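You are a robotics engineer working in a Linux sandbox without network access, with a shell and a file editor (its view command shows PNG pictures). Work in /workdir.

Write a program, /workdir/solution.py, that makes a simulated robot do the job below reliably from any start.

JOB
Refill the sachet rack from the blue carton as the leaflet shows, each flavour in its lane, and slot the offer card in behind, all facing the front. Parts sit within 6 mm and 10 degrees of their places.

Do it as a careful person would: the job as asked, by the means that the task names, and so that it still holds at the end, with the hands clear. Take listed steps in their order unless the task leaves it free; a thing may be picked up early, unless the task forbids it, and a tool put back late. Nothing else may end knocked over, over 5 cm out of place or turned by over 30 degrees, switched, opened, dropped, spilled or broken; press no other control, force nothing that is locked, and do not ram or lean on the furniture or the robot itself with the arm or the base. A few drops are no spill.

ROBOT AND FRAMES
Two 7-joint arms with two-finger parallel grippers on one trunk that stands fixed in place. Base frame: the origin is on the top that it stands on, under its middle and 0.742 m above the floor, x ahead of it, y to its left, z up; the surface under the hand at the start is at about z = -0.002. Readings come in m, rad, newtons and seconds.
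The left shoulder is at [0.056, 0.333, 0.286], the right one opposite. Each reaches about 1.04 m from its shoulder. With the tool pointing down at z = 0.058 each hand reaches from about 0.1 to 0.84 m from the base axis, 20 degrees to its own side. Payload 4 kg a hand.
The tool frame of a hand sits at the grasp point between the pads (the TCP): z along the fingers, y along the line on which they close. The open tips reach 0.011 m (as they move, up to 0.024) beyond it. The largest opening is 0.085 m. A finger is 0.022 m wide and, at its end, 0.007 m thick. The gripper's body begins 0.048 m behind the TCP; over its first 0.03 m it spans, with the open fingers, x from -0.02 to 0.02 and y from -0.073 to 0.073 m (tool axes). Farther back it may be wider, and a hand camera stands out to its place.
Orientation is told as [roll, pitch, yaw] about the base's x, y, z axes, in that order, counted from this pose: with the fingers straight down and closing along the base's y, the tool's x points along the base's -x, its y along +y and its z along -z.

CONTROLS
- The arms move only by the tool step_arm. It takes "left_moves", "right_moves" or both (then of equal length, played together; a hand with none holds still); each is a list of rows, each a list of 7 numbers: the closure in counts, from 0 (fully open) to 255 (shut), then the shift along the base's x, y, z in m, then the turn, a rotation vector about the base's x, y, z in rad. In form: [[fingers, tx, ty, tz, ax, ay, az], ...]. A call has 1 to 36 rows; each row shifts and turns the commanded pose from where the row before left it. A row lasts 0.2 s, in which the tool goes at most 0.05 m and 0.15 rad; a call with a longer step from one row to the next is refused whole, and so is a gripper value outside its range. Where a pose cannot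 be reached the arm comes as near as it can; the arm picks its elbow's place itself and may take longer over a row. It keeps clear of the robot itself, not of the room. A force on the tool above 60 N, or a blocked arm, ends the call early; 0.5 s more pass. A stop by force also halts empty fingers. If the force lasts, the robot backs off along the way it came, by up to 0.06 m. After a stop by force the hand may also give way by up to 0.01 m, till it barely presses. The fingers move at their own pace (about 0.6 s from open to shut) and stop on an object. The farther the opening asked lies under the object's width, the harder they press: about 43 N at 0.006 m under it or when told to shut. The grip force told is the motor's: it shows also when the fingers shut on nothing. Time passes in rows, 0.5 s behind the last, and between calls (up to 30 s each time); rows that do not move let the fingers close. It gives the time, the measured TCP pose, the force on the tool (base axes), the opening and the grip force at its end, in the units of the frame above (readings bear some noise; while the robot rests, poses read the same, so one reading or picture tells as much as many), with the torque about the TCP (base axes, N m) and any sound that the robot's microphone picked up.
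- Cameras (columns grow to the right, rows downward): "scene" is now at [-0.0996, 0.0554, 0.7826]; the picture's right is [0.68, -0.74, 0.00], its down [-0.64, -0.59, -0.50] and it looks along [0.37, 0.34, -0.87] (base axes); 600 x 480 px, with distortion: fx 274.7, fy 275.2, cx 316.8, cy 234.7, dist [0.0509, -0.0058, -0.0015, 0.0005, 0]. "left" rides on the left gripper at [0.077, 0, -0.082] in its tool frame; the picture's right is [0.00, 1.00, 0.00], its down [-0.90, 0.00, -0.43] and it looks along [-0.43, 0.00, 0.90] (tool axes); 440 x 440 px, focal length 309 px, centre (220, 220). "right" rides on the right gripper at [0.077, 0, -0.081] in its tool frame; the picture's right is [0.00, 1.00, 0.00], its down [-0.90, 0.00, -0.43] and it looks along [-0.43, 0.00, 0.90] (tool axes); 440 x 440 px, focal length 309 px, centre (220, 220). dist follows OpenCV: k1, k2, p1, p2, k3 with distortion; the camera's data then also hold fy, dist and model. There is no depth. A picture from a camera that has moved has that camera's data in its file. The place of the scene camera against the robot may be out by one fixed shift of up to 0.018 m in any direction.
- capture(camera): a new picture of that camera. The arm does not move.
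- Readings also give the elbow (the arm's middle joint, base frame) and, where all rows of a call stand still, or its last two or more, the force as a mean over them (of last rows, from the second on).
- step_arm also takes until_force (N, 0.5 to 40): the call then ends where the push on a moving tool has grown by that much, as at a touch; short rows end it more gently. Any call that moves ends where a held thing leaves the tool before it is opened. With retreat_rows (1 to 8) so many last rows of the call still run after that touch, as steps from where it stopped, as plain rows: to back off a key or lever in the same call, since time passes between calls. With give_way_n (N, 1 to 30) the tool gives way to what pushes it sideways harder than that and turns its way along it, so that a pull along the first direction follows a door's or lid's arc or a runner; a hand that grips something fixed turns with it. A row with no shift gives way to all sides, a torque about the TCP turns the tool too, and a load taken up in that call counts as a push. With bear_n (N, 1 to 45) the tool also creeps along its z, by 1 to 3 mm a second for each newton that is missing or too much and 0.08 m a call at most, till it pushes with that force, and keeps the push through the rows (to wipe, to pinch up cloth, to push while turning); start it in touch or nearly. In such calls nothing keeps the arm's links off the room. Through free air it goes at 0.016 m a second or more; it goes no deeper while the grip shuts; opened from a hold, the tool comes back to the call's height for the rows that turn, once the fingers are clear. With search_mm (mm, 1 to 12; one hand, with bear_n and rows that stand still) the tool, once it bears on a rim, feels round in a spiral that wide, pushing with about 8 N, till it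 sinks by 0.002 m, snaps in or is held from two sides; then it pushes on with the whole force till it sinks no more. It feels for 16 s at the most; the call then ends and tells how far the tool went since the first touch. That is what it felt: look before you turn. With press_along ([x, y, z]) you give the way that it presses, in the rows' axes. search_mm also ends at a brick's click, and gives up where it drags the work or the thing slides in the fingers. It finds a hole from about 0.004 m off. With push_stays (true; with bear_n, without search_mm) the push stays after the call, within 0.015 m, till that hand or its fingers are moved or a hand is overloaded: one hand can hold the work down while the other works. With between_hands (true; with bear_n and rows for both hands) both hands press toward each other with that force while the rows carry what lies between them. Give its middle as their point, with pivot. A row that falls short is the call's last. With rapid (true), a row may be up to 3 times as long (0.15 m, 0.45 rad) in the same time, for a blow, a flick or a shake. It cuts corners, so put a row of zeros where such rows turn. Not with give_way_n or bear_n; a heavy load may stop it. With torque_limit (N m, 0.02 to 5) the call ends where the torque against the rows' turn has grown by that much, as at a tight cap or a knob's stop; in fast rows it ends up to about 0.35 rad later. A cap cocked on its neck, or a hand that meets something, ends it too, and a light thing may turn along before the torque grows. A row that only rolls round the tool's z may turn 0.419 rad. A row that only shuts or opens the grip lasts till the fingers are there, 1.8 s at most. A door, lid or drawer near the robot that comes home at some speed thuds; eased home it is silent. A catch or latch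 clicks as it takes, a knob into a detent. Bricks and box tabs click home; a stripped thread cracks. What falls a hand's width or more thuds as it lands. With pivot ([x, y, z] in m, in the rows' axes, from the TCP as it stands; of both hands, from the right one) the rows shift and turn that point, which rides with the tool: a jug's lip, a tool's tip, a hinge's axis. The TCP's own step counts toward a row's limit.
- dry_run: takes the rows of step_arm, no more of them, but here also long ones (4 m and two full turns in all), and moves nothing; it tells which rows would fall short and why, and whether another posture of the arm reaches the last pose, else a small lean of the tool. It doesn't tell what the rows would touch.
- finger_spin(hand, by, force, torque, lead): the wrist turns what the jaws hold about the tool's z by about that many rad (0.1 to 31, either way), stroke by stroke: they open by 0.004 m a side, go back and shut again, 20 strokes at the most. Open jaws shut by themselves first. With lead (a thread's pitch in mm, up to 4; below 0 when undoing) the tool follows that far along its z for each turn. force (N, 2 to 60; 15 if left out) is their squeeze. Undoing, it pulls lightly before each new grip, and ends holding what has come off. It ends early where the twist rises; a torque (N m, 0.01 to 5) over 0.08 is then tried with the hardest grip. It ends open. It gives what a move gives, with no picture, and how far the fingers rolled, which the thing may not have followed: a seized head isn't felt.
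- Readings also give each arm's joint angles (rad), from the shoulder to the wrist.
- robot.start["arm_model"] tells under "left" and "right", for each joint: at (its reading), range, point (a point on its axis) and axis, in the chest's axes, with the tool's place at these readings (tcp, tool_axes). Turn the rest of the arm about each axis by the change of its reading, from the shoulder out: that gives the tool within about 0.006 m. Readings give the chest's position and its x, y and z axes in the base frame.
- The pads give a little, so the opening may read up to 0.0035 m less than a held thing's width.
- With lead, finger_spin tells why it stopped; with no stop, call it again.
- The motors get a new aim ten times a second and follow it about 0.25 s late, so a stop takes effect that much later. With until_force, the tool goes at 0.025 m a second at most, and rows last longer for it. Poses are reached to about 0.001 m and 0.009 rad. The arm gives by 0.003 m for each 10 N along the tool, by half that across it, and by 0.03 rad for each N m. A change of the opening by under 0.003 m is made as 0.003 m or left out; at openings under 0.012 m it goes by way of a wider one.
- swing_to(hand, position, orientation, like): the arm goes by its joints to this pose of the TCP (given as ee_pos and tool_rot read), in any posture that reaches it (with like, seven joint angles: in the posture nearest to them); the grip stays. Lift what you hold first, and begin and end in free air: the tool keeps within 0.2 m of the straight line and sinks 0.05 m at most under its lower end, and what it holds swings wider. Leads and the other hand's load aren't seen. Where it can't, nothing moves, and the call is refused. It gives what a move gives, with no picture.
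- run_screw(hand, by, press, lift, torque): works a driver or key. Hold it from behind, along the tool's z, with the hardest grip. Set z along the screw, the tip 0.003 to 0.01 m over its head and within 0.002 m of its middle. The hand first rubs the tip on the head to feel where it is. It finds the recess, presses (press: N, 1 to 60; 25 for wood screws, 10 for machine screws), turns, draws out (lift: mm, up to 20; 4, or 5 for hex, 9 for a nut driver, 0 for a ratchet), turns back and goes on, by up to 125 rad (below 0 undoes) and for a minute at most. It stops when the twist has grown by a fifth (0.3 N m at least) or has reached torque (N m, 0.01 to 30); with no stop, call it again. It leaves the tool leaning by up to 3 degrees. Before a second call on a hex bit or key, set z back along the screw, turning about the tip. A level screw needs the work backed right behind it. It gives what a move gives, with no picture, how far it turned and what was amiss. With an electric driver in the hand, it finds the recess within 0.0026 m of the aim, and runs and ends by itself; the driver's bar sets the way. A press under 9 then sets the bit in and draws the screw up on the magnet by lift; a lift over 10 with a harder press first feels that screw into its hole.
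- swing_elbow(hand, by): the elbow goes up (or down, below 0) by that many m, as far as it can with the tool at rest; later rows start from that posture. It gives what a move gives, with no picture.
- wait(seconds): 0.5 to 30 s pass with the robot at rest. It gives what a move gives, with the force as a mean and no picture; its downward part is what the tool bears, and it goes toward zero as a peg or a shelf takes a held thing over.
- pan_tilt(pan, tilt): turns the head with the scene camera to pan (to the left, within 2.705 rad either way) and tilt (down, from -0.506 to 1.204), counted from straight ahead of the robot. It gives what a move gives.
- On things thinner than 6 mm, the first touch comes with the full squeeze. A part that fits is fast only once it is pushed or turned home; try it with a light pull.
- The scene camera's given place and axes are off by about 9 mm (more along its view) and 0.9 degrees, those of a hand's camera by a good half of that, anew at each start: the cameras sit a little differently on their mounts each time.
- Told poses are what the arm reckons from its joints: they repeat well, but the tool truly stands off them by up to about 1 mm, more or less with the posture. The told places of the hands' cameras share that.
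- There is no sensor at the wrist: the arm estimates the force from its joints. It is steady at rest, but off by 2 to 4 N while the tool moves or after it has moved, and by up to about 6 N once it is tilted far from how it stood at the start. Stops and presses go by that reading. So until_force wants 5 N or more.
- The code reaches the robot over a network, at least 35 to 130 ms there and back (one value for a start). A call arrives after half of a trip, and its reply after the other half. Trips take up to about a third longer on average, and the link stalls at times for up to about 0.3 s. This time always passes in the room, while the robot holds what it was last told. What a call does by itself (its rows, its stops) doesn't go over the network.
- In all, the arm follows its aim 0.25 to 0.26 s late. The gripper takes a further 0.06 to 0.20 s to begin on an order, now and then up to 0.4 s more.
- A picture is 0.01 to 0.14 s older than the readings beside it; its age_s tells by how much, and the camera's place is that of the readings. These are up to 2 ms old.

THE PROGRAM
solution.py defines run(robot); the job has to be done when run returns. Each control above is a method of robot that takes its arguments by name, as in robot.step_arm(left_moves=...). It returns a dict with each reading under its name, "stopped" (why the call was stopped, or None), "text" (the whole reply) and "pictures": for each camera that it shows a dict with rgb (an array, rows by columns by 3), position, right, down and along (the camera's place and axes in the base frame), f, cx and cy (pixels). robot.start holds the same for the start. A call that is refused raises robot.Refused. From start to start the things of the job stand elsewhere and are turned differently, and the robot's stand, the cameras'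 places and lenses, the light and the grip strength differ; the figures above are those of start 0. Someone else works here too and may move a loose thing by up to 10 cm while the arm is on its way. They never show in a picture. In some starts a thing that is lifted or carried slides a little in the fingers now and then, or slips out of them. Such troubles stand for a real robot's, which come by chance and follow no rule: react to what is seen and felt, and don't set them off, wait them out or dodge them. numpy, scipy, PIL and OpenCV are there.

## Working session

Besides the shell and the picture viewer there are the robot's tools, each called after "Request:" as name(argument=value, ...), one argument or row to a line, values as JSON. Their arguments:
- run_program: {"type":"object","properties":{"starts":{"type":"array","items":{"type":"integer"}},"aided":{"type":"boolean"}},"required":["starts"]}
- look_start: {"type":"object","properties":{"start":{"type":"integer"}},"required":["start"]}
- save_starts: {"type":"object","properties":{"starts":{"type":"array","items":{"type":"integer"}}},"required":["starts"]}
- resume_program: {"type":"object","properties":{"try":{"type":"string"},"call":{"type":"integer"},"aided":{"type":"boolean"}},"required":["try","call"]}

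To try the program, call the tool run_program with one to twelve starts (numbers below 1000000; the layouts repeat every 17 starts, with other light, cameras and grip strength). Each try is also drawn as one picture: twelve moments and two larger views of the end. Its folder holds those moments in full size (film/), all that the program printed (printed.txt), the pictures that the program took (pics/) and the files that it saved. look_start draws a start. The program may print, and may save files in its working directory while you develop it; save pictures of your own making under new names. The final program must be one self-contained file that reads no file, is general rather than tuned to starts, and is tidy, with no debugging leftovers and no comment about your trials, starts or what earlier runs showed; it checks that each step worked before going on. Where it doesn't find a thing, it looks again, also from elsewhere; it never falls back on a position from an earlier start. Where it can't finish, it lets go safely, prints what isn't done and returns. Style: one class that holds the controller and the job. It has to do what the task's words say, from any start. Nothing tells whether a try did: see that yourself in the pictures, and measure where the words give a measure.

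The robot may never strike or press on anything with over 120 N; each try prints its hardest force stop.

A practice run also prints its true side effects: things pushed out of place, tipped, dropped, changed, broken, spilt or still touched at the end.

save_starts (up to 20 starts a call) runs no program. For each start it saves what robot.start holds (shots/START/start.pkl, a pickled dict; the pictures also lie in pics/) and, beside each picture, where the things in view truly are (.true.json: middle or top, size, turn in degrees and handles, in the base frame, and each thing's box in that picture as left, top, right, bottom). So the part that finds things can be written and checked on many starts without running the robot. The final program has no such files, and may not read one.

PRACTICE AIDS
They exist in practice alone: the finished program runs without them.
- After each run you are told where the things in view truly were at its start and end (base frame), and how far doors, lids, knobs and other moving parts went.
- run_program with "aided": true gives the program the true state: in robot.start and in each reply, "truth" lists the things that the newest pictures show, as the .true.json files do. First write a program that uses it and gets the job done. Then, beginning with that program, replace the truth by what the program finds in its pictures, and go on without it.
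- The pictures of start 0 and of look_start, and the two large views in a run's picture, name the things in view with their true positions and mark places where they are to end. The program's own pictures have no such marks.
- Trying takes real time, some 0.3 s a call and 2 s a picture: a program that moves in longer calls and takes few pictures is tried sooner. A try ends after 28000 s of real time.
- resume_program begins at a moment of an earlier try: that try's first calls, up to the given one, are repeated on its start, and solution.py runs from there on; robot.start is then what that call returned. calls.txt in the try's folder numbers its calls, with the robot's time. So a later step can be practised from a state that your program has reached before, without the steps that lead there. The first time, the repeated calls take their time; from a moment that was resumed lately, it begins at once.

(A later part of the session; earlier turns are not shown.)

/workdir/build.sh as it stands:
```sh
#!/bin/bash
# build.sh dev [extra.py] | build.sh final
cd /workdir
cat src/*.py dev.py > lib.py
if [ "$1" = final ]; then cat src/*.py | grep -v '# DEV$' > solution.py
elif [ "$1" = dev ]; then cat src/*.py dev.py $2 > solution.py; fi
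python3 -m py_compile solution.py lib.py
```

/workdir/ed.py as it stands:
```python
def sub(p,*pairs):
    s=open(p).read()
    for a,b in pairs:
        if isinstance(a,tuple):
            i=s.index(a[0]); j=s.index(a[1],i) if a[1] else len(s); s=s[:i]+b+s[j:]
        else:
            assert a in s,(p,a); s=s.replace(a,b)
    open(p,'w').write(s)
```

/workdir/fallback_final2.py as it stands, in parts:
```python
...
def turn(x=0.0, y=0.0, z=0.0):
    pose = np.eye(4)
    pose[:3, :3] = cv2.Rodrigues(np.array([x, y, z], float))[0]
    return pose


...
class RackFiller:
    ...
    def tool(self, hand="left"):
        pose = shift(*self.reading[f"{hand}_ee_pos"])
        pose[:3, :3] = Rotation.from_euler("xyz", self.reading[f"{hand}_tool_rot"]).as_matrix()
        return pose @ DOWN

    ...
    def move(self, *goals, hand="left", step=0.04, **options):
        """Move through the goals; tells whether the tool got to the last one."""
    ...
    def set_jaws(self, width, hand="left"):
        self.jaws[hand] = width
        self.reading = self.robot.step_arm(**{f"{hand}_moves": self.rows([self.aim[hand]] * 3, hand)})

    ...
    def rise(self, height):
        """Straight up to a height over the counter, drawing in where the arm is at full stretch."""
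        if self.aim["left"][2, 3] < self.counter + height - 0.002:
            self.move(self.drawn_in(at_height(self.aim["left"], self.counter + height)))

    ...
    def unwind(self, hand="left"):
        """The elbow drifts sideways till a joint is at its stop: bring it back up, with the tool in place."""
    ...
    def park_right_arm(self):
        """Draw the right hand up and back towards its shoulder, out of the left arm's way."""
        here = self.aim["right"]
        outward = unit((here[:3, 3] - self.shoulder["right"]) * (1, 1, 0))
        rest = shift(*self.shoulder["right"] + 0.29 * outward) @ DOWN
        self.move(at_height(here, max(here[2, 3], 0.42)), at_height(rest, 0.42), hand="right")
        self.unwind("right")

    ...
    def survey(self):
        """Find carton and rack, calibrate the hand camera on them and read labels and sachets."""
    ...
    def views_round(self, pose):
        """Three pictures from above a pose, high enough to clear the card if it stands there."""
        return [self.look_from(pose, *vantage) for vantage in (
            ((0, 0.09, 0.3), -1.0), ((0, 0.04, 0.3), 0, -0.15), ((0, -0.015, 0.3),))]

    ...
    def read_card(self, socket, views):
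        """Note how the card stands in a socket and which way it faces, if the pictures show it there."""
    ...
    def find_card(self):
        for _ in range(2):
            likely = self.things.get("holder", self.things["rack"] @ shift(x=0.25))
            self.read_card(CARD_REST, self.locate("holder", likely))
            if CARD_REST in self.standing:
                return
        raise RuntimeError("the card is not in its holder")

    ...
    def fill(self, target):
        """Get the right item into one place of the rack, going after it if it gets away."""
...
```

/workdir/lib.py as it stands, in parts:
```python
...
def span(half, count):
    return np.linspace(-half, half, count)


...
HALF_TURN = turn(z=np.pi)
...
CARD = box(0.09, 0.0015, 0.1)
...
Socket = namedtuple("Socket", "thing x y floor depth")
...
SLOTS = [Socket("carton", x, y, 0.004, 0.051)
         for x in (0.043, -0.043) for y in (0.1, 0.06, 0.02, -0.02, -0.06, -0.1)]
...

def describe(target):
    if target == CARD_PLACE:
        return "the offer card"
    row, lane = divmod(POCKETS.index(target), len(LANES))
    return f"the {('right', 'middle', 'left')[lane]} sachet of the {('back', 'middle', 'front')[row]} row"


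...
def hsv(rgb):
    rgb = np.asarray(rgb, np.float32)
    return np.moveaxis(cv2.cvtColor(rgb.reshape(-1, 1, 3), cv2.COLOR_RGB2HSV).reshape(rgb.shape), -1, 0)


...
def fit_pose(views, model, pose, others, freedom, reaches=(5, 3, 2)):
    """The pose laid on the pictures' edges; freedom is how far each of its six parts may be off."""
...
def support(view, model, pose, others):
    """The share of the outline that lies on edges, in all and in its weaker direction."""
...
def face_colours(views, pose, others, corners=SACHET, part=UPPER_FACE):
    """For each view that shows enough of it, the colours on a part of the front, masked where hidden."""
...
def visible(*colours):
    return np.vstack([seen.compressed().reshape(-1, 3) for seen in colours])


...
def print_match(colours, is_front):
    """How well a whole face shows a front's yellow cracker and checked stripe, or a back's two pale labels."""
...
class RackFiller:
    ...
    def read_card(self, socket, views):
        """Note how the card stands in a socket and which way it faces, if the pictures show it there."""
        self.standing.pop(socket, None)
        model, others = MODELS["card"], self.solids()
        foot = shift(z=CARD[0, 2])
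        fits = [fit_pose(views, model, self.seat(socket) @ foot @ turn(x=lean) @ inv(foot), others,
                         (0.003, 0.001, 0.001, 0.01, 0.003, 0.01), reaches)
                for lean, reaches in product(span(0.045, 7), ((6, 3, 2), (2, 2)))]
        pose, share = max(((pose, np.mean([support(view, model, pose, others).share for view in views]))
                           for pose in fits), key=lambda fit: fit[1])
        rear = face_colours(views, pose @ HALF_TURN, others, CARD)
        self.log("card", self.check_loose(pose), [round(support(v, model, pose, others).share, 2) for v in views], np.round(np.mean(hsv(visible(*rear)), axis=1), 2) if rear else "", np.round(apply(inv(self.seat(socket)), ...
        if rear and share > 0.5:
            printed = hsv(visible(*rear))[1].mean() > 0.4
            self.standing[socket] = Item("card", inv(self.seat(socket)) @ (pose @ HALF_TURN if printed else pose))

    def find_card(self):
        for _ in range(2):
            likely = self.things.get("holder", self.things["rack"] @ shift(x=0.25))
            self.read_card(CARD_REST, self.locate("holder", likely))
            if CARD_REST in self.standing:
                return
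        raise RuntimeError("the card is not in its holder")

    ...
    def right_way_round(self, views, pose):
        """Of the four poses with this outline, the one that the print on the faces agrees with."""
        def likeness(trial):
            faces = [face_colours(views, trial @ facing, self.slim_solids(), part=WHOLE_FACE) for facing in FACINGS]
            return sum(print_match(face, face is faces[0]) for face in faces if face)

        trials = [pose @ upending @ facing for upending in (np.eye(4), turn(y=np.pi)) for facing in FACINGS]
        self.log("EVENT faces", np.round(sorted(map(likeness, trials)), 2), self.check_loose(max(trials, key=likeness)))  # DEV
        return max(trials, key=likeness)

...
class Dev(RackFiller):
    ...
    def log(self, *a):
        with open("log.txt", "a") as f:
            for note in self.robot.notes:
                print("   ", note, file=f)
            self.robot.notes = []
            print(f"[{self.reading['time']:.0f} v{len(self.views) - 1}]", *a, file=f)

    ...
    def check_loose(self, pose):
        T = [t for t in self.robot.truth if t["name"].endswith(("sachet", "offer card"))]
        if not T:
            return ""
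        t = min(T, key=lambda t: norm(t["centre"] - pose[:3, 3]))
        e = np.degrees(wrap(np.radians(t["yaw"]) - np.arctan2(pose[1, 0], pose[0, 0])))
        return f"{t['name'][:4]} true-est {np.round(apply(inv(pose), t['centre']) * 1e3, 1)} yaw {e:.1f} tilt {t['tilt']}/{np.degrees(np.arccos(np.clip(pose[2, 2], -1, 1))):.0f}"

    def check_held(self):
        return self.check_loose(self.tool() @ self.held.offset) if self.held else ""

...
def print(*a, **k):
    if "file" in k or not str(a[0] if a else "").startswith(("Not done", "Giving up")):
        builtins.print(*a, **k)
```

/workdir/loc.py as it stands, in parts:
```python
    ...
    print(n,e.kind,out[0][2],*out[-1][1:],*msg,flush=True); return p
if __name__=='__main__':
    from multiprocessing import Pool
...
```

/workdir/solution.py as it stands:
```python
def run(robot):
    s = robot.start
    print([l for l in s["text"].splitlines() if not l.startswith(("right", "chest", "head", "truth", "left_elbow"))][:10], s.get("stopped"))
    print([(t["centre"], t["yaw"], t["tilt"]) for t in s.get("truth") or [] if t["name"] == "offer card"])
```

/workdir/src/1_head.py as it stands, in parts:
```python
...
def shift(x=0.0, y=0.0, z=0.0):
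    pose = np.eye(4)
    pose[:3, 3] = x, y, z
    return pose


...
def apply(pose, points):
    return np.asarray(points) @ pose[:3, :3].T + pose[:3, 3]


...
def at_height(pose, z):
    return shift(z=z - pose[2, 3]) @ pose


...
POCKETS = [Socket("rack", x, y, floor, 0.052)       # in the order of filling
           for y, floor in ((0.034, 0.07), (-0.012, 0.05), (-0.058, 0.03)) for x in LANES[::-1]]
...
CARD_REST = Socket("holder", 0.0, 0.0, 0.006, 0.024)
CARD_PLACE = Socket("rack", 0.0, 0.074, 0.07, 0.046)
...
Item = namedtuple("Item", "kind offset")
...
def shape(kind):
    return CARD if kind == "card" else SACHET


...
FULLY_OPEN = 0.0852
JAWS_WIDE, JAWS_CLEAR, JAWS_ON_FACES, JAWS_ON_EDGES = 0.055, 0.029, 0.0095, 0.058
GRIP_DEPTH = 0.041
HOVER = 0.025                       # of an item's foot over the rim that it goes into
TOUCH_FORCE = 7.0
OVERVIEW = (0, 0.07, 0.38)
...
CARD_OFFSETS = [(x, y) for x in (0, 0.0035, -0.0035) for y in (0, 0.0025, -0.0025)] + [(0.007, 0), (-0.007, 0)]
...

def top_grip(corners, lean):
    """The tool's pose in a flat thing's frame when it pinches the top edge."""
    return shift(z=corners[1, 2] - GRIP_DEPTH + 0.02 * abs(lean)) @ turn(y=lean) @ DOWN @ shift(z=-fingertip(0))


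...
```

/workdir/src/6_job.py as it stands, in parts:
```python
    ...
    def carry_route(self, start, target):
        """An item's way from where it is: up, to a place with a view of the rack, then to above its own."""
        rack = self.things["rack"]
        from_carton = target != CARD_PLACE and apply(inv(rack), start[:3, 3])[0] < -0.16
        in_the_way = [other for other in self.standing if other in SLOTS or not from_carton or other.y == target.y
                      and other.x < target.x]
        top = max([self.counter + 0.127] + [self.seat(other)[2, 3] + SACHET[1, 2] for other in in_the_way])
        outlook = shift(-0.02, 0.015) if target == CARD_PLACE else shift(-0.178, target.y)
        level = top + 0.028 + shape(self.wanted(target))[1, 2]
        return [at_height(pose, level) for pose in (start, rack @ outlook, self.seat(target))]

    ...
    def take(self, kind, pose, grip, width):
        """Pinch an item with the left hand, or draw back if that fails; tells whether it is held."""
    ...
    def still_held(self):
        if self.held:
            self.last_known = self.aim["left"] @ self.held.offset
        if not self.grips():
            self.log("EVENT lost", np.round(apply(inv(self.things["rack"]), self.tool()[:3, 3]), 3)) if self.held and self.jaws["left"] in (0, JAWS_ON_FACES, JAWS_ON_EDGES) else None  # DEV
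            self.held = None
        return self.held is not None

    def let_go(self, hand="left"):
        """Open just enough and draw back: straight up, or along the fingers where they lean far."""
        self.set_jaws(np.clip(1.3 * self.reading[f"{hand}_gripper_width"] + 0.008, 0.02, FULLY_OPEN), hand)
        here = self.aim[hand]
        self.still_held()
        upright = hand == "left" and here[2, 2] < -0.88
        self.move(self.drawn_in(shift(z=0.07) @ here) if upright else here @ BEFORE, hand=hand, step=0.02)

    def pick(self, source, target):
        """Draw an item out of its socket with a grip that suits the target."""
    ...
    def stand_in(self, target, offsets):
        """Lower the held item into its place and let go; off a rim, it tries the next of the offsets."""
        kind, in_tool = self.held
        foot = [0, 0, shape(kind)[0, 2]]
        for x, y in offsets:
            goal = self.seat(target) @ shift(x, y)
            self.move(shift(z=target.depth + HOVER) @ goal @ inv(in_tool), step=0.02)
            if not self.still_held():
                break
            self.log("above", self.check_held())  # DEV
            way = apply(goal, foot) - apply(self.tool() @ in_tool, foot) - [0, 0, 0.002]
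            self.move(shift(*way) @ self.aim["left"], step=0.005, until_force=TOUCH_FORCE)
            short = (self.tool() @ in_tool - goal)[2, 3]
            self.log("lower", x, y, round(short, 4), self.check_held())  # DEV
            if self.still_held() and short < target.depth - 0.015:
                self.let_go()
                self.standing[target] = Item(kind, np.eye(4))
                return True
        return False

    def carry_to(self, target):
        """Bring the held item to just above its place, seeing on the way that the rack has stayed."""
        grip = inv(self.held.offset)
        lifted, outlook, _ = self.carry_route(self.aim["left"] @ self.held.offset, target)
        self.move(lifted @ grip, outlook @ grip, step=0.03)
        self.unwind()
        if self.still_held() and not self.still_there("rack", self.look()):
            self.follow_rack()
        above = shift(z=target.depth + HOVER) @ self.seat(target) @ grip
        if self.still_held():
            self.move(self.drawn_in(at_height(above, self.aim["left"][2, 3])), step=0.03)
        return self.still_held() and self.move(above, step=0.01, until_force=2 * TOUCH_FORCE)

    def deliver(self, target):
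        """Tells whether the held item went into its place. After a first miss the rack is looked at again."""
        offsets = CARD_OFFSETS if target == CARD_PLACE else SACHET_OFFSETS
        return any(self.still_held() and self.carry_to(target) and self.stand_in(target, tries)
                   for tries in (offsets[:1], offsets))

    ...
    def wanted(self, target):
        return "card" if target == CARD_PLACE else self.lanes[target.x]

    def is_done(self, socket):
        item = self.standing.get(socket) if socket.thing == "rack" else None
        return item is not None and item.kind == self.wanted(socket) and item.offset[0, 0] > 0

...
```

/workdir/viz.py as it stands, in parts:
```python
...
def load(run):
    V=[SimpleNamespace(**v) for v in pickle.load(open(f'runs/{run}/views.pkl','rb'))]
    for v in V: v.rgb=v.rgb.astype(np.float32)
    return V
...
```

View /workdir/v/b.png

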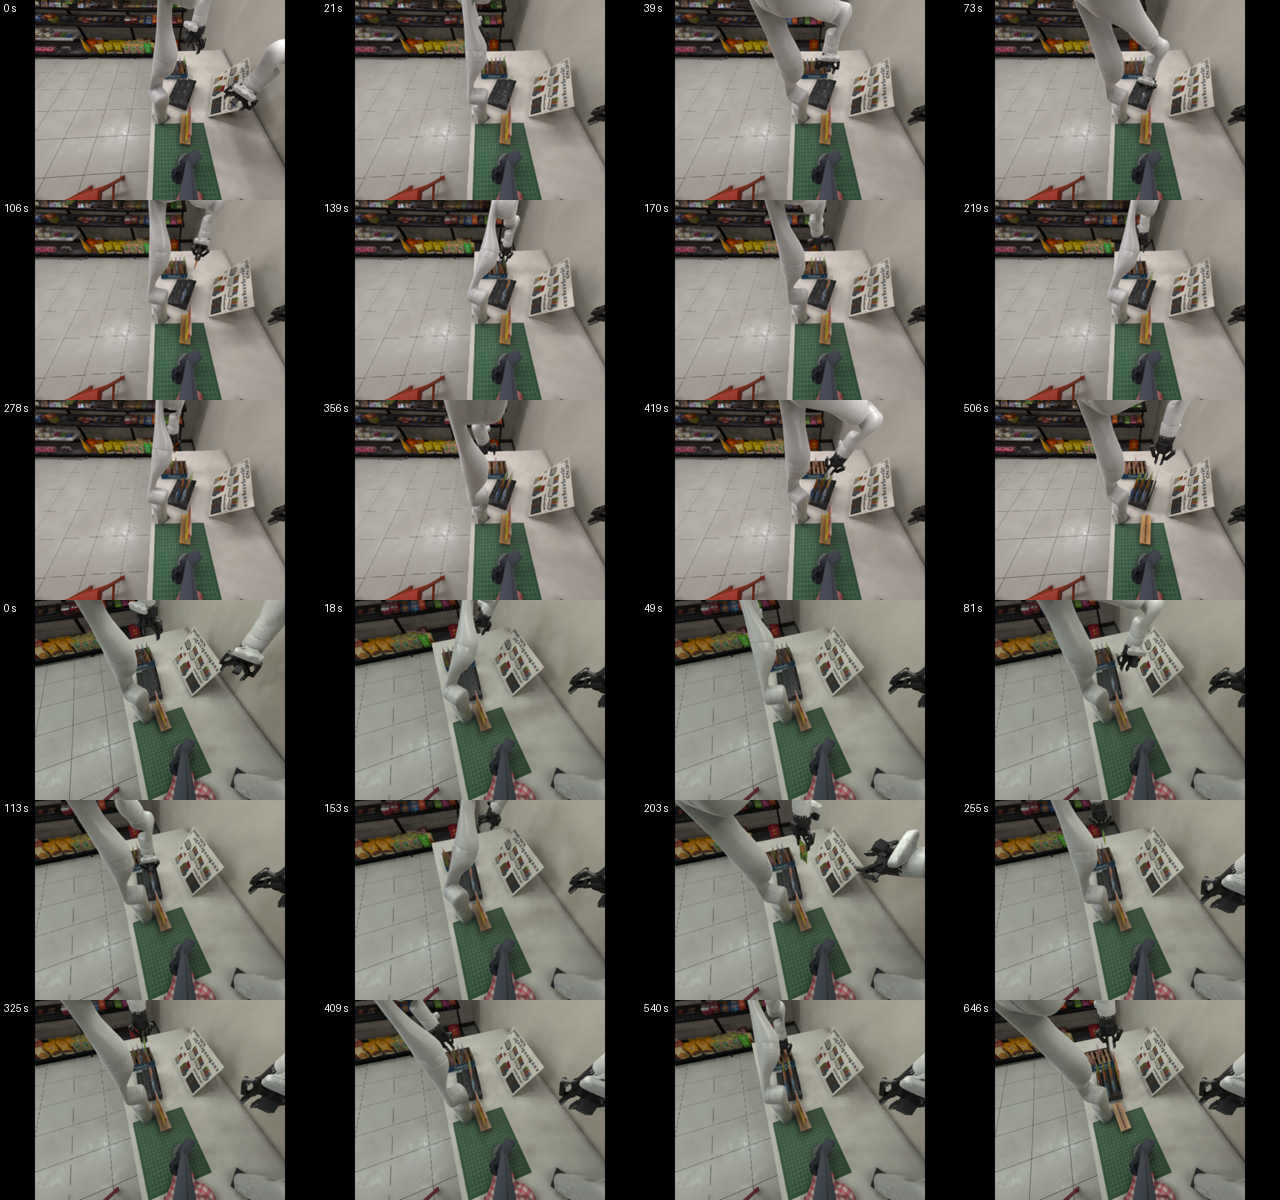

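```bash
cd /workdir && grep -h "lower .* offe" runs/010_start1[39]/log.txt runs/021_start9/log.txt | awk '{printf "%s ",$6}'; echo; grep -h "lower 0 0 .* offe" runs/0[123]*/log.txt | awk '{printf "%s ",$6}'; echo
python3 - <<'EOF'
from ed import sub
sub('src/1_head.py',
 ("HOVER = 0.025                       # of an item's foot over the rim that it goes into\n", ""),
 ('''def top_grip(corners, lean):''', '''def headroom(kind):
    """The gap to keep under a held item: as far as it can slide down without leaving the fingers."""
    return GRIP_DEPTH if kind == "card" else 0.025


def top_grip(corners, lean):'''))
sub('src/6_job.py',
 ('''        rack = self.things["rack"]
        from_carton''', '''        rack, kind = self.things["rack"], self.wanted(target)
        from_carton'''),
 ("level = top + 0.028 + shape(self.wanted(target))[1, 2]", "level = top + 0.003 + headroom(kind) + shape(kind)[1, 2]"),
 ("shift(z=target.depth + HOVER) @ goal", "shift(z=target.depth + headroom(kind)) @ goal"),
 ("short < target.depth - 0.015", "short < (headroom(kind) + target.depth) / 2 - 0.002"),
 ("above = shift(z=target.depth + HOVER) @ self.seat(target) @ grip", "above = shift(z=target.depth + headroom(self.wanted(target))) @ self.seat(target) @ grip"))
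EOF
cat > x_card.py <<'EOF'


def EXPERIMENT(dev):
    dev.park_right_arm(); dev.survey()
    for p in POCKETS:
        dev.standing[p] = Item("none", np.eye(4))
    dev.jaws["left"] = FULLY_OPEN
    dev.find_card()
    for i in range(5):
        dev.pick(CARD_REST, CARD_PLACE)
        if not dev.held: return
        grip = inv(dev.held.offset)
        if not dev.deliver(CARD_PLACE):
            dev.log("EVENT undelivered", dev.held is not None); return
        if i == 4: return
        dev.jaws["left"] = JAWS_CLEAR
        seat = dev.seat(CARD_PLACE)
        dev.standing.pop(CARD_PLACE)
        if not dev.take("card", seat, grip, 0.0): return
        rest = dev.seat(CARD_REST)
        dev.move(shift(z=0.06) @ seat @ grip, step=0.015)
        dev.move(at_height(seat, 0.32) @ grip, at_height(rest, 0.32) @ grip, step=0.03)
        dev.unwind()
        dev.move(shift(z=0.08) @ rest @ grip, step=0.02)
        dev.log("above back", dev.check_held())
        if not dev.still_held(): return
        for x, y in CARD_OFFSETS:
            goal = rest @ shift(x, y)
            dev.move(shift(z=0.07) @ goal @ grip, step=0.02)
            way = apply(goal, [0, 0, -.1]) - apply(dev.tool() @ inv(grip), [0, 0, -.1]) - [0, 0, 0.002]
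            dev.move(shift(*way) @ dev.aim["left"], step=0.005, until_force=TOUCH_FORCE)
            if dev.robot.known["offer card"]["centre"][2] < rest[2, 3] + 0.01: break
        dev.let_go()
        dev.standing[CARD_REST] = Item("card", np.eye(4))
EOF
./build.sh dev x_card.py
python3 - <<'EOF'
import glob,cv2,numpy as np
F=sorted(glob.glob('/workdir/runs/035_start43/pics/*_left.png'))[29:38]
ims=[]
for f in F[:8]:
    im=cv2.resize(cv2.imread(f),(330,330)); cv2.putText(im,f.split('/')[-1][:3],(4,18),0,.6,(0,255,255),2); ims.append(im)
cv2.imwrite('/workdir/v/b.png',np.vstack([np.hstack(ims[i:i+4]) for i in range(0,8,4)]))
EOF
```

```text
0.0465 0.0479 0.0479 0.0476 0.0475 0.0467 0.0465 0.0464 0.0468 0.0465 0.0236 0.0272 0.0261 0.0246 0.025 0.0247 0.0242 0.0246 0.0245 0.024 0.0244 
0.0012 0.0465 0.0014 0.0014 0.004 0.0011 0.0467 0.0 0.0001 0.0005 0.0019 0.0009 0.0009 0.0011 0.0013 0.0022 0.0199 0.0008 0.0077 0.0018 0.0009 0.0018 0.0008 0.0016 0.0006 0.001 0.0018 0.0015 0.0013 0.0009 0.0002 0.0006 0.0006 0.0013 0.0251 0.0012 0.0254 0.0236 0.0006 0.002 0.0014 0.0018 0.0012 0.0009 0.0009 0.0033 0.0014 -0.0001 0.0006 0.0013 0.0087 0.0013 0.0071 
```

View /workdir/v/b.png

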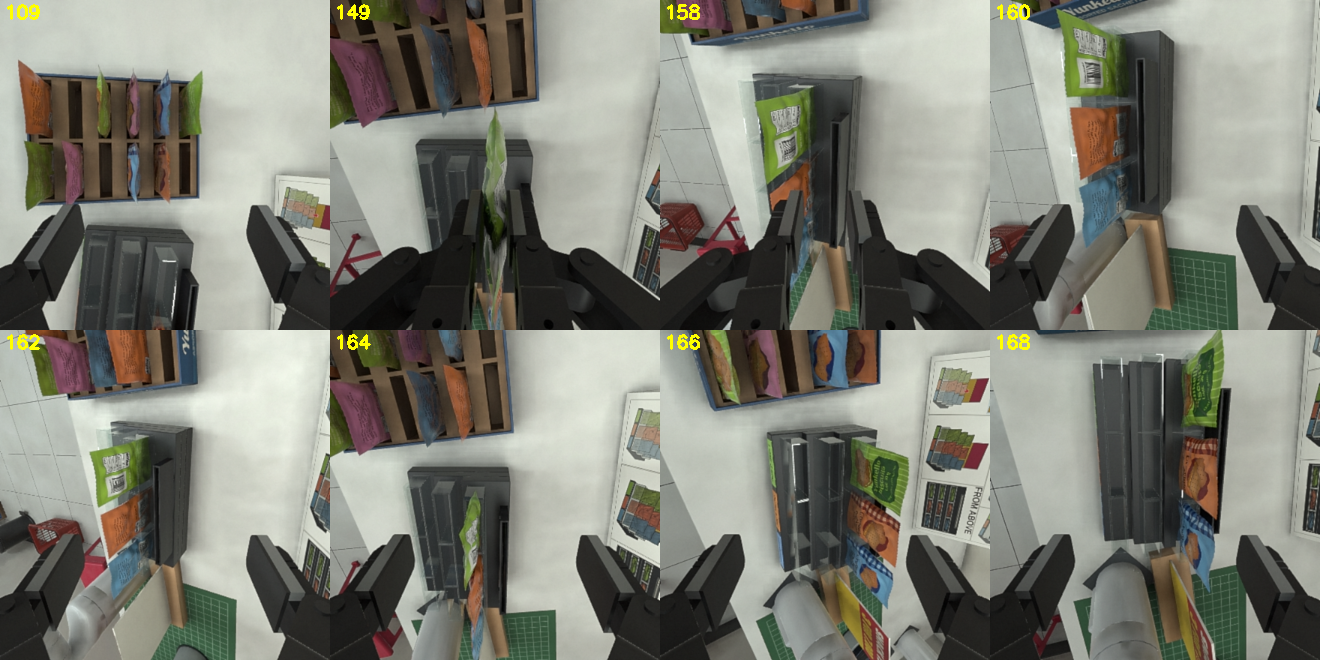

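```bash
cd /workdir && python3 - <<'EOF'
import glob,cv2,numpy as np
F=sorted(glob.glob('/workdir/runs/035_start43/pics/*_left.png'))[20:30]
ims=[]
for f in F:
    im=cv2.resize(cv2.imread(f),(264,264)); cv2.putText(im,f.split('/')[-1][:3],(4,18),0,.6,(0,255,255),2); ims.append(im)
cv2.imwrite('/workdir/v/b.png',np.vstack([np.hstack(ims[i:i+5]) for i in range(0,10,5)]))
EOF
```

```text
(no output)
```

View /workdir/v/b.png

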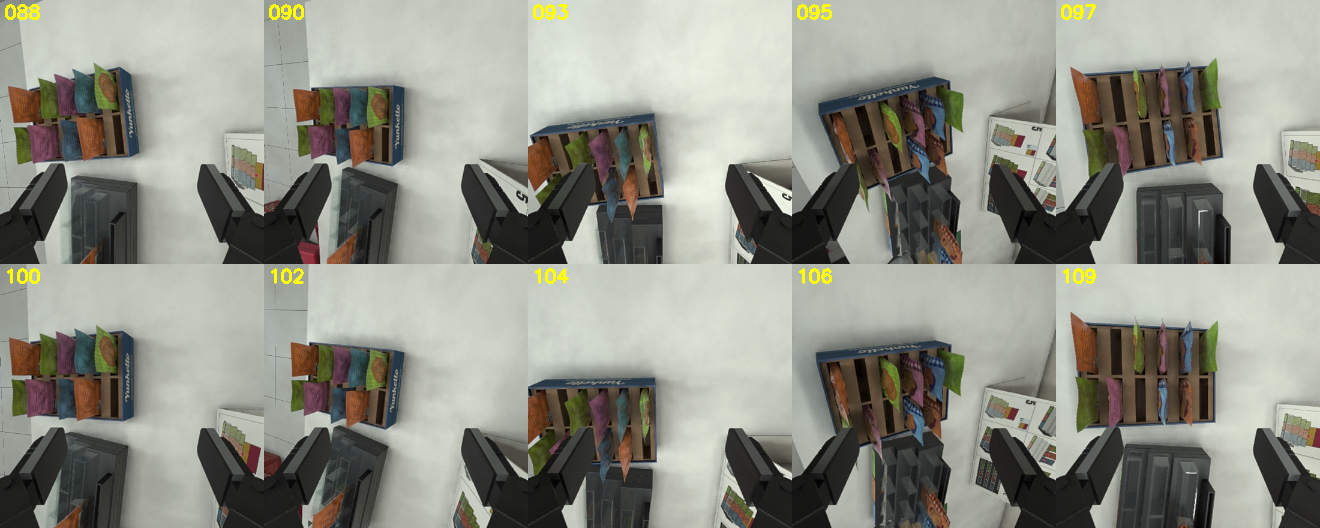

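Request:
run_program(
  starts=[39,42,43],
  aided=true,
)

```text
start 39: the program ran to its end; ended at 324 s after 163 calls; force stops 0; side effects: none; picture: runs/039_start39/film.png
truly, at the start (base frame, m): sachet rack middle [0.33, 0.409, 0.055], turned -130.0 degrees; corn cracker sachet middle [0.386, 0.731, 0.059], turned -125.0 degrees; lime biscuit sachet middle [0.337, 0.66, 0.059], turned -125.0 degrees; sea salt cracker sachet middle [0.419, 0.708, 0.059], turned 55.0 degrees; lime biscuit sachet middle [0.452, 0.685, 0.059], turned -125.0 degrees; corn cracker sachet middle [0.403, 0.614, 0.059], turned 55.0 degrees; sea salt cracker sachet middle [0.436, 0.591, 0.059], turned -125.0 degrees; sea salt cracker sachet middle [0.518, 0.639, 0.059], turned -125.0 degrees; corn cracker sachet middle [0.469, 0.569, 0.059], turned -125.0 degrees; lime biscuit sachet middle [0.551, 0.616, 0.059], turned 55.0 degrees; offer card middle [0.091, 0.161, 0.1], turned -111.0 degrees; plum cracker sachet middle [0.37, 0.637, 0.059], turned -125.0 degrees; sachet rack leaflet middle [0.537, 0.112, 0.126], turned -110.0 degrees; plum cracker sachet middle [0.485, 0.662, 0.059], turned -125.0 degrees; blue refill carton middle [0.444, 0.638, 0.025], turned -125.0 degrees
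truly, at the end (base frame, m): sachet rack middle [0.33, 0.409, 0.055], turned -130.0 degrees; corn cracker sachet middle [0.386, 0.731, 0.059], turned -125.0 degrees; lime biscuit sachet middle [0.337, 0.66, 0.059], turned -125.0 degrees; corn cracker sachet middle [0.403, 0.614, 0.059], turned 55.0 degrees; sea salt cracker sachet middle [0.436, 0.591, 0.059], turned -125.0 degrees; corn cracker sachet middle [0.469, 0.569, 0.059], turned -125.0 degrees; lime biscuit sachet middle [0.551, 0.616, 0.059], turned 55.0 degrees; offer card middle [0.204, 0.147, 0.012], turned -111.0 degrees; card holder middle [0.088, 0.16, 0.009], turned -110.0 degrees

start 42: the program ran to its end; ended at 448 s after 223 calls; force stops 0; side effects: none; picture: runs/039_start42/film.png
truly, at the start (base frame, m): sachet rack middle [0.326, 0.389, 0.056], turned -152.0 degrees; corn cracker sachet middle [0.398, 0.732, 0.06], turned -127.0 degrees; lime biscuit sachet middle [0.346, 0.664, 0.06], turned -127.0 degrees; sea salt cracker sachet middle [0.429, 0.708, 0.06], turned 53.0 degrees; lime biscuit sachet middle [0.461, 0.684, 0.06], turned -127.0 degrees; corn cracker sachet middle [0.409, 0.615, 0.06], turned 53.0 degrees; sea salt cracker sachet middle [0.441, 0.591, 0.06], turned -127.0 degrees; sea salt cracker sachet middle [0.525, 0.635, 0.06], turned -127.0 degrees; corn cracker sachet middle [0.473, 0.567, 0.06], turned -127.0 degrees; lime biscuit sachet middle [0.557, 0.611, 0.06], turned 53.0 degrees; offer card middle [0.14, 0.148, 0.101], turned -137.0 degrees; sachet rack leaflet middle [0.567, 0.141, 0.127], turned -147.0 degrees; plum cracker sachet middle [0.377, 0.639, 0.06], turned -127.0 degrees; card holder middle [0.138, 0.15,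 0.01], turned -137.0 degrees; plum cracker sachet middle [0.493, 0.659, 0.06], turned -127.0 degrees; blue refill carton middle [0.451, 0.637, 0.026], turned -127.0 degrees
truly, at the end (base frame, m): sachet rack middle [0.326, 0.389, 0.056], turned -152.0 degrees; corn cracker sachet middle [0.398, 0.732, 0.06], turned -127.0 degrees; lime biscuit sachet middle [0.346, 0.664, 0.06], turned -127.0 degrees; sea salt cracker sachet middle [0.429, 0.708, 0.06], turned 53.0 degrees; lime biscuit sachet middle [0.461, 0.684, 0.06], turned -127.0 degrees; corn cracker sachet middle [0.409, 0.615, 0.06], turned 53.0 degrees; sea salt cracker sachet middle [0.441, 0.591, 0.06], turned -127.0 degrees; corn cracker sachet middle [0.473, 0.567, 0.06], turned -127.0 degrees; offer card middle [0.22, 0.113, 0.017], turned -124.0 degrees; card holder middle [0.137, 0.148, 0.01], turned -136.0 degrees

start 43: the program ran to its end; ended at 448 s after 213 calls; force stops 0; side effects: none; picture: runs/039_start43/film.png
truly, at the start (base frame, m): sachet rack middle [0.267, 0.464, 0.059], turned -133.0 degrees; lime biscuit sachet middle [0.318, 0.721, 0.063], turned -126.0 degrees; sea salt cracker sachet middle [0.401, 0.767, 0.063], turned 54.0 degrees; lime biscuit sachet middle [0.433, 0.743, 0.063], turned -126.0 degrees; corn cracker sachet middle [0.382, 0.674, 0.063], turned 54.0 degrees; sea salt cracker sachet middle [0.415, 0.65, 0.063], turned -126.0 degrees; sea salt cracker sachet middle [0.498, 0.696, 0.063], turned -126.0 degrees; corn cracker sachet middle [0.447, 0.627, 0.063], turned -126.0 degrees; lime biscuit sachet middle [0.53, 0.672, 0.063], turned 54.0 degrees; offer card middle [0.116, 0.233, 0.104], turned -124.0 degrees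; plum cracker sachet middle [0.35, 0.698, 0.063], turned -126.0 degrees; plum cracker sachet middle [0.466, 0.72, 0.063], turned -126.0 degrees; blue refill carton middle [0.424, 0.697, 0.029], turned -126.0 degrees; sachet rack leaflet middle [0.575, 0.245, 0.13], turned -128.0 degrees
truly, at the end (base frame, m): sachet rack middle [0.267, 0.464, 0.059], turned -133.0 degrees; corn cracker sachet middle [0.369, 0.791, 0.063], turned -126.0 degrees; lime biscuit sachet middle [0.318, 0.721, 0.063], turned -126.0 degrees; sea salt cracker sachet middle [0.401, 0.767, 0.063], turned 54.0 degrees; lime biscuit sachet middle [0.433, 0.743, 0.063], turned -126.0 degrees; corn cracker sachet middle [0.382, 0.674, 0.063], turned 54.0 degrees; sea salt cracker sachet middle [0.415, 0.65, 0.063], turned -126.0 degrees; sea salt cracker sachet middle [0.498, 0.696, 0.063], turned -126.0 degrees; corn cracker sachet middle [0.447, 0.627, 0.063], turned -126.0 degrees; lime biscuit sachet middle [0.53, 0.672, 0.063], turned 54.0 degrees; offer card middle [0.318, 0.41, 0.189], turned -133.0 degrees; sachet rack leaflet middle [0.575, 0.245, 0.13], turned -128.0 degrees; plum cracker sachet middle [0.35, 0.698, 0.063], turned -126.0 degrees; card holder middle [0.111, 0.229, 0.013], turned -124.0 degrees; blue refill carton middle [0.424, 0.697, 0.029], turned -126.0 degrees; plum cracker sachet middle [0.466, 0.72, 0.063], turned -126.0 degrees
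```

```bash
cd /workdir && cat > cs.py <<'EOF'
import sys,glob,re
for d in sorted(glob.glob(f'runs/{sys.argv[1]}_start*')):
    out=[]
    for l in open(d+'/log.txt'):
        l=re.sub(' +',' ',l).replace('[ ','[').strip()
        m=re.search(r'(above back|above|lower \S+ \S+ \S+) \S+ true-est (\[.*?\]) yaw \S+ tilt (\d+)',l)
        if m: out.append((m[1].replace('above','a').replace('lower','L')+(' '+m[2]+'t'+m[3] if 'above' in m[1] else '')))
        elif any(k in l for k in('EVENT','TRACE','SAY','] grip','left the tool')): out.append(l[:70])
    print('==',d[5:],'; '.join(out))
EOF
python3 cs.py 039
```

```text
== 039_start39 [61 v17] grip 0.0 [-1. 0.]; a [-0.3 0.5 -3. ]t0; L 0 0 0.0039; a back [-1.4 0.1 0.8]t0; [115 v19] grip 0.0 [-1. 0.]; a [1.2 0. 1.4]t0; L 0 0 0.0; a back [-0.3 0.5 0.5]t0; [208 v21] grip 0.0 [-1. 0.]; a [5.5 -0.4 4.9]t9; L 0 0 0.0274; a back [11.3 -0.8 20.6]t16; [309 v23] grip 0.0 [-1. 0.]; [321 v24] EVENT no pinch left 0.0 34.6 [0. 0. 0.]
== 039_start42 [66 v17] grip 0.0 [-1. 0.]; a [-0.3 0.2 -0.2]t0; L 0 0 0.0009; a back [-0.7 -1.2 -4.7]t0; [163 v19] grip 0.0 [-1. 0.]; a [3.5 -0.6 12. ]t8; L 0 0 0.0206; a back [10.9 0.2 14.8]t17; [253 v21] grip 0.0 [-1. 0.]; a [-5.4 0.5 13. ]t8; L 0 0 0.0208; a back [4.3 -0.5 14.6]t17; [345 v23] grip 0.0 [-1. 0.]; a [-15.1 -0.1 13.6]t9; L 0 0 0.029; a back [-0.5 -0.5 21.7]t17; [438 v25] grip 0.0 [-1. 0.]; [445 v26] EVENT no pinch left 0.0 32.0 [-0. 0. 0.001]
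== 039_start43 [71 v17] grip 0.36 [-0.99 -0.12]; a [0.3 0.7 -0.1]t0; L 0 0 0.0011; a back [0.4 0.2 1. ]t0; [127 v19] grip 0.5 [-0.98 -0.18]; a [-0. -0.1 0.9]t0; L 0 0 -0.0001; a back [0.5 -0.6 -9.3]t1; [219 v21] grip 0.5 [-0.98 -0.18]; a [5.6 -0.7 12.2]t8; L 0 0 0.0207; a back [13.4 0.1 20.9]t15; [320 v23] grip 0.5 [-0.98 -0.18]; a [10.8 0.3 0.4]t11; L 0 0 0.0282; a back [15.9 0.4 20.9]t15; [417 v25] grip 0.5 [-0.98 -0.18]; a [-6.1 0.2 9.8]t9; L 0 0 0.0234
```

```bash
cd /workdir
grep -h "\] card " runs/0[23]*/log.txt | sed 's/.*tilt [0-9/]* //' | cut -d']' -f1 | tr -d '[,' | awk '{print ($1+$2+$3)/3}' | sort -n | awk '{a[NR]=$1} END{print NR, a[1],a[2],a[3],a[5],a[int(NR/2)],a[NR]}'
cat > x_askew.py <<'EOF'


def EXPERIMENT(dev):
    dev.park_right_arm(); dev.survey()
    for p in POCKETS[:3]:
        dev.fill(p)
    dev.jaws["left"] = FULLY_OPEN
    dev.find_card()
    source = CARD_REST
    for socket, s, L in ((CARD_PLACE, 1, .172), (CARD_REST, -1, .16), (CARD_PLACE, -1, .15), (CARD_REST, 1, .125), (CARD_PLACE, -1, .174)):
        dev.pick(source, CARD_PLACE)
        if not dev.held: return
        grip = inv(dev.held.offset)
        seat = dev.seat(socket)
        off = shift(s * .0925, 0, socket.depth - .1) @ turn(y=-s * np.arcsin(socket.depth / L)) @ shift(s * (.09 - L), 0, .1)
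        goal = seat @ off
        dev.move(at_height(dev.aim["left"], 0.42), at_height(goal, 0.35) @ grip, step=0.03)
        dev.unwind()
        dev.move(shift(z=0.08) @ goal @ grip, step=0.02)
        dev.move(goal @ grip, step=0.005, until_force=TOUCH_FORCE)
        dev.let_go()
        dev.jaws["left"] = FULLY_OPEN
        dev.standing[CARD_PLACE] = Item("card", off)
        views = dev.views_round(seat @ shift(z=CARD[0, 2]) if socket == CARD_PLACE else dev.things["holder"])
        dev.standing.pop(CARD_PLACE)
        dev.read_card(socket, views)
        dev.log("ASKEW", socket.thing, s, L, dev.check_loose(goal))
        dev.standing[socket] = Item("card", off)
        source = socket
EOF
./build.sh dev x_askew.py
```

```text
48 0.13 0.26 0.266667 0.406667 0.83 0.906667
```

Request:
run_program(
  starts=[2,44],
  aided=true,
)

```text
start 2: the program ran to its end; ended at 228 s after 129 calls; force stops 0; side effects: none; picture: runs/040_start2/film.png
truly, at the start (base frame, m): sachet rack middle [0.349, 0.399, 0.057], turned -125.0 degrees; corn cracker sachet middle [0.403, 0.746, 0.061], turned -126.0 degrees; lime biscuit sachet middle [0.352, 0.677, 0.061], turned -126.0 degrees; sea salt cracker sachet middle [0.435, 0.723, 0.061], turned 54.0 degrees; lime biscuit sachet middle [0.467, 0.699, 0.061], turned -126.0 degrees; corn cracker sachet middle [0.416, 0.63, 0.061], turned 54.0 degrees; sea salt cracker sachet middle [0.449, 0.606, 0.061], turned -126.0 degrees; sea salt cracker sachet middle [0.532, 0.651, 0.061], turned -126.0 degrees; corn cracker sachet middle [0.481, 0.582, 0.061], turned -126.0 degrees; lime biscuit sachet middle [0.564, 0.628, 0.061], turned 54.0 degrees; offer card middle [0.183, 0.166, 0.102], turned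 -110.0 degrees; sachet rack leaflet middle [0.58, 0.178, 0.128], turned -120.0 degrees; plum cracker sachet middle [0.384, 0.653, 0.061], turned -126.0 degrees; card holder middle [0.181, 0.166, 0.011], turned -110.0 degrees; plum cracker sachet middle [0.5, 0.675, 0.061], turned -126.0 degrees; blue refill carton middle [0.458, 0.652, 0.027], turned -126.0 degrees
truly, at the end (base frame, m): sachet rack middle [0.349, 0.399, 0.057], turned -125.0 degrees; corn cracker sachet middle [0.403, 0.746, 0.061], turned -126.0 degrees; lime biscuit sachet middle [0.352, 0.677, 0.061], turned -126.0 degrees; sea salt cracker sachet middle [0.328, 0.309, 0.127], turned -125.0 degrees; lime biscuit sachet middle [0.467, 0.699, 0.061], turned -126.0 degrees; corn cracker sachet middle [0.379, 0.381, 0.127], turned -125.0 degrees; sea salt cracker sachet middle [0.449, 0.606, 0.061], turned -126.0 degrees; sea salt cracker sachet middle [0.532, 0.651, 0.061], turned -126.0 degrees; corn cracker sachet middle [0.481, 0.582, 0.061], turned -126.0 degrees; lime biscuit sachet middle [0.428, 0.452, 0.127], turned -125.0 degrees; offer card middle [0.296, 0.143, 0.014], turned -110.0 degrees; card holder middle [0.181, 0.166, 0.011], turned -110.0 degrees; sachet rack leaflet middle [0.58, 0.178, 0.128], turned -120.0 degrees

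start 44: the program ran to its end; ended at 245 s after 128 calls; force stops 0; side effects: wj offer card is still touched; picture: runs/040_start44/film.png
truly, at the start (base frame, m): sachet rack middle [0.429, 0.332, 0.06], turned -155.0 degrees; corn cracker sachet middle [0.584, 0.634, 0.064], turned -147.0 degrees; lime biscuit sachet middle [0.512, 0.587, 0.064], turned -147.0 degrees; sea salt cracker sachet middle [0.606, 0.601, 0.064], turned 33.0 degrees; lime biscuit sachet middle [0.628, 0.567, 0.064], turned -147.0 degrees; corn cracker sachet middle [0.556, 0.52, 0.064], turned 33.0 degrees; sea salt cracker sachet middle [0.578, 0.487, 0.064], turned -147.0 degrees; sea salt cracker sachet middle [0.672, 0.5, 0.064], turned -147.0 degrees; corn cracker sachet middle [0.6, 0.453, 0.064], turned -147.0 degrees; lime biscuit sachet middle [0.694, 0.467, 0.064], turned 33.0 degrees; offer card middle [0.123, 0.207, 0.105], turned -142.0 degrees; plum cracker sachet middle [0.534, 0.554, 0.064], turned -147.0 degrees; sachet rack leaflet middle [0.601, 0.112, 0.132], turned -129.0 degrees; blue refill carton middle [0.603, 0.527, 0.03], turned -147.0 degrees; plum cracker sachet middle [0.65, 0.534, 0.064], turned -147.0 degrees
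truly, at the end (base frame, m): sachet rack middle [0.429, 0.332, 0.06], turned -155.0 degrees; sea salt cracker sachet middle [0.366, 0.263, 0.13], turned -155.0 degrees; corn cracker sachet middle [0.444, 0.301, 0.13], turned -155.0 degrees; corn cracker sachet middle [0.6, 0.453, 0.064], turned -147.0 degrees; lime biscuit sachet middle [0.522, 0.339, 0.13], turned -155.0 degrees; offer card middle [0.105, 0.257, 0.122], turned -144.0 degrees; card holder middle [0.122, 0.209, 0.014], turned -142.0 degrees
```

```bash
cd /workdir && grep -h -E "\] card |ASKEW|TRACE|EVENT" runs/040_start*/log.txt | sed 's/  */ /g' | cut -c1-120
```

```text
[158 v26] card offe true-est [ 1.1 -0.5 0.4] yaw -0.3 tilt 1/1 [0.73, 0.91, 0.89] [61.77 0.03 0.9 ] [-0.1 2.3 1.1]
[186 v30] card offe true-est [-10.5 1. 15.4] yaw -0.6 tilt 15/0 [0.26, 0.21, 0.43] [79.19 0.06 0.8 ] [-1.3 -0.4 6.1]
[186 v30] ASKEW rack 1 0.172 offe true-est [1.6 0.3 0.6] yaw 0.2 tilt 15/16
[216 v34] card offe true-est [-13.7 115.3 -88.6] yaw -0.6 tilt 99/3 [0.21, 0.22, 0.28] [157.11 0.31 0.56] [-1.1 -3.2 -3.
[216 v34] ASKEW holder -1 0.16 offe true-est [ 7.9 116. -98.9] yaw -0.4 tilt 99/9
[225 v35] EVENT no pinch left 0.0 21.0 [-0. 0. 0.]
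[165 v26] card offe true-est [ 0.6 0.7 -0.1] yaw -0.4 tilt 1/1 [0.76, 0.81, 0.84] [38.17 0.07 0.68] [-0.1 2.5 0.7]
[197 v30] card offe true-est [-11.8 0.4 14. ] yaw -1.2 tilt 15/1 [0.21, 0.17, 0.71] [47.75 0.09 0.81] [-1.3 -0.2 6.6]
[197 v30] ASKEW rack 1 0.172 offe true-est [0.1 0.2 0.1] yaw -0.4 tilt 15/16
[233 v34] card offe true-est [-15. -40.9 19.3] yaw -1.5 tilt 23/1 [0.13, 0.14, 0.58] [67.33 0.11 0.71] [-1.8 -3. -0.7]
[233 v34] ASKEW holder -1 0.16 offe true-est [ -9.2 -44.4 3.9] yaw -1.4 tilt 23/9
[242 v35] EVENT no pinch left 0.0 15.7 [-0. 0.001 -0. ]
```

```bash
cd /workdir && python3 - <<'EOF'
from ed import sub
sub('src/1_head.py',
 ('''def describe(target):''', '''def card_stances(leans, skews):
    """From its seat, poses of a card that leans in a slot; a skewed one rests on one of the slot's ends."""
    foot, depth = shift(z=CARD[0, 2]), CARD_PLACE.depth
    for lean, skew in product(leans, skews):
        end = np.sign(skew) * CARD[1, 0]
        tipped = shift(1.03 * end - depth / np.tan(skew)) @ turn(y=-skew) @ shift(end) if skew else np.eye(4)
        yield foot @ turn(x=lean) @ tipped @ inv(foot)


def describe(target):'''))
sub('src/4_look.py',
 (("        foot = shift(z=CARD[0, 2])\n        fits", "    def find_card"), '''        for skews in ([0], np.outer((-1, 1), np.linspace(0.26, 0.32, 4)).flat):
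            fits = [fit_pose(views, model, self.seat(socket) @ stance, others, (0.003, 0.001, 0.001, 0.01, 0.003, 0.01),
                             reaches) for stance in card_stances(span(0.045, 7), skews) for reaches in ((6, 3, 2), (2, 2))]
            pose, share = max(((pose, np.mean([support(view, model, pose, others).share for view in views]))
                               for pose in fits), key=lambda fit: fit[1])
            rear = face_colours(views, pose @ HALF_TURN, others, CARD)
            self.log("card", self.check_loose(pose), [round(support(v, model, pose, others).share, 2) for v in views], np.round(np.mean(hsv(visible(*rear)), axis=1), 2) if rear else "", np.round(apply(inv(self.seat(socket)), pose[:3, 3]) * 1e3, 1))  # DEV
            if rear and share > 0.5:
                printed = hsv(visible(*rear))[1].mean() > 0.4
                self.standing[socket] = Item("card", inv(self.seat(socket)) @ (pose @ HALF_TURN if printed else pose))
                return

'''))
sub('src/6_job.py', ("item.kind == self.wanted(socket) and item.offset[0, 0] > 0", "item.kind == self.wanted(socket) and item.offset[0, 0] > np.cos(0.1)"))
sub('src/5_stray.py',
 ('''        """Of the four poses with this outline, the one that the print on the faces agrees with."""
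''', '''        """Of the four poses with this outline, the one that the print agrees with; upright if it fell into a slot."""
'''),
 ('''            return sum(print_match(face, face is faces[0]) for face in faces if face)
''', '''            fell_straight = trial[2, 2] > 0.98 and trial[2, 3] < self.seat(SLOTS[0])[2, 3] + 0.014
            return fell_straight + sum(print_match(face, face is faces[0]) for face in faces if face)
'''))
EOF
./build.sh lib
cat > t36.py <<'EOF'
import sys,pickle,time,re
from lib import *
def load(run):
    V=pickle.load(open(f'runs/{run}/views.pkl','rb'))
    return V
def mk(V,i):
    d=Dev.__new__(Dev); s=V[i]['state']; d.__dict__.update(s)
    d.standing={Socket(*k):Item(*v) for k,v in s['standing'].items()}
    d.robot=SimpleNamespace(truth=V[i]['truth'],known={},notes=[])
    d.log=lambda *a:print('   ',re.sub(' +',' ',' '.join(map(str,a)))[:110])
    return d
def view(v): return SimpleNamespace(**{**{k:v[k] for k in('told','camera','focal','hand','centre','dist')},'rgb':v['rgb'].astype(np.float32)})
if __name__=='__main__':
  for run,i,sock in (('040_start2',30,CARD_PLACE),('040_start44',30,CARD_PLACE),('040_start2',34,CARD_REST),('040_start44',34,CARD_REST)):
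    V=load(run); d=mk(V,i); t=time.time(); d.read_card(sock,[view(v) for v in V[i-2:i+1]]); print(run,i,round(time.time()-t,1),sock in d.standing,d.is_done(sock))
EOF
python3 t36.py
```

```text
    card offe true-est [-10.5 1. 15.4] yaw -0.6 tilt 15/0 [0.25, 0.22, 0.44] [79.2 0.06 0.8 ] [-1.3 -0.4 6.1]
    card offe true-est [1.4 0.4 0.1] yaw 0.2 tilt 15/15 [0.89, 0.96, 0.84] [66.76 0.05 0.83] [-13.2 -0.1 21. ]
040_start2 30 6.1 True False
    card offe true-est [-11.9 0.4 13.8] yaw -1.2 tilt 15/1 [0.21, 0.15, 0.7] [47.92 0.09 0.81] [-1.2 -0.2 6.8]
    card offe true-est [-0.2 0.2 -0.6] yaw -0.4 tilt 15/15 [0.77, 0.95, 0.86] [36.02 0.09 0.81] [-13.1 0.1 21.2]
040_start44 30 6.0 True False
    card offe true-est [-13.7 115.3 -88.6] yaw -0.6 tilt 99/3 [0.21, 0.22, 0.28] [157.12 0.31 0.56] [-1.1 -3.2 -3.
    card offe true-est [ -5. 114.7 -117.9] yaw -1.1 tilt 99/15 [0.19, 0.14, 0.52] [172.87 0.34 0.47] [19.6 -4.7 19
040_start2 34 6.3 False False
    card offe true-est [-15. -40.9 19.3] yaw -1.5 tilt 23/1 [0.13, 0.14, 0.58] [67.34 0.11 0.71] [-1.8 -3. -0.8]
    card offe true-est [-35.7 -41.8 -6.4] yaw -1.9 tilt 23/13 [0.1, 0.14, 0.5] [105.86 0.18 0.59] [19.5 -2.5 17.4]
040_start44 34 6.5 False False
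```

```bash
cd /workdir && python3 - <<'EOF'
from ed import sub
sub('src/4_look.py',
 (("        for skews in ([0]", "            pose, share = max(((pose, np.mean"), '''        freedom = (0.003, 0.001, 0.001, 0.01, 0.003, 0.01)
        for skews in ([0], np.outer((-1, 1), np.linspace(0.26, 0.32, 4)).flat):
            fits = [fit_pose(views, model, self.seat(socket) @ stance, others, freedom, reaches)
                    for stance, reaches in product(card_stances(span(0.045, 7), skews), ((6, 3, 2), (2, 2)))]
'''))
EOF
cat > x_slid.py <<'EOF'


def EXPERIMENT(dev):
    dev.park_right_arm(); dev.survey()
    for p in POCKETS[:3]:
        dev.fill(p)
    take, todo = dev.take, [1]
    x = dev.things["rack"][0, 3]
    dx = 0.0 if x < 0.3 else 0.005 if x < 0.34 else -0.004
    def take_(kind, pose, grip, width):
        ok = take(kind, pose, grip, width)
        if ok and todo:
            todo.pop()
            dev.set_jaws(0.02)
            dev.move(pose @ shift(dx, 0, 0.033) @ grip, step=0.01)
            dev.set_jaws(0.0)
        return ok
    dev.take = take_
    dev.fill(CARD_PLACE)
    dev.rise(0.35)
EOF
./build.sh dev x_slid.py
```

```text
(no output)
```

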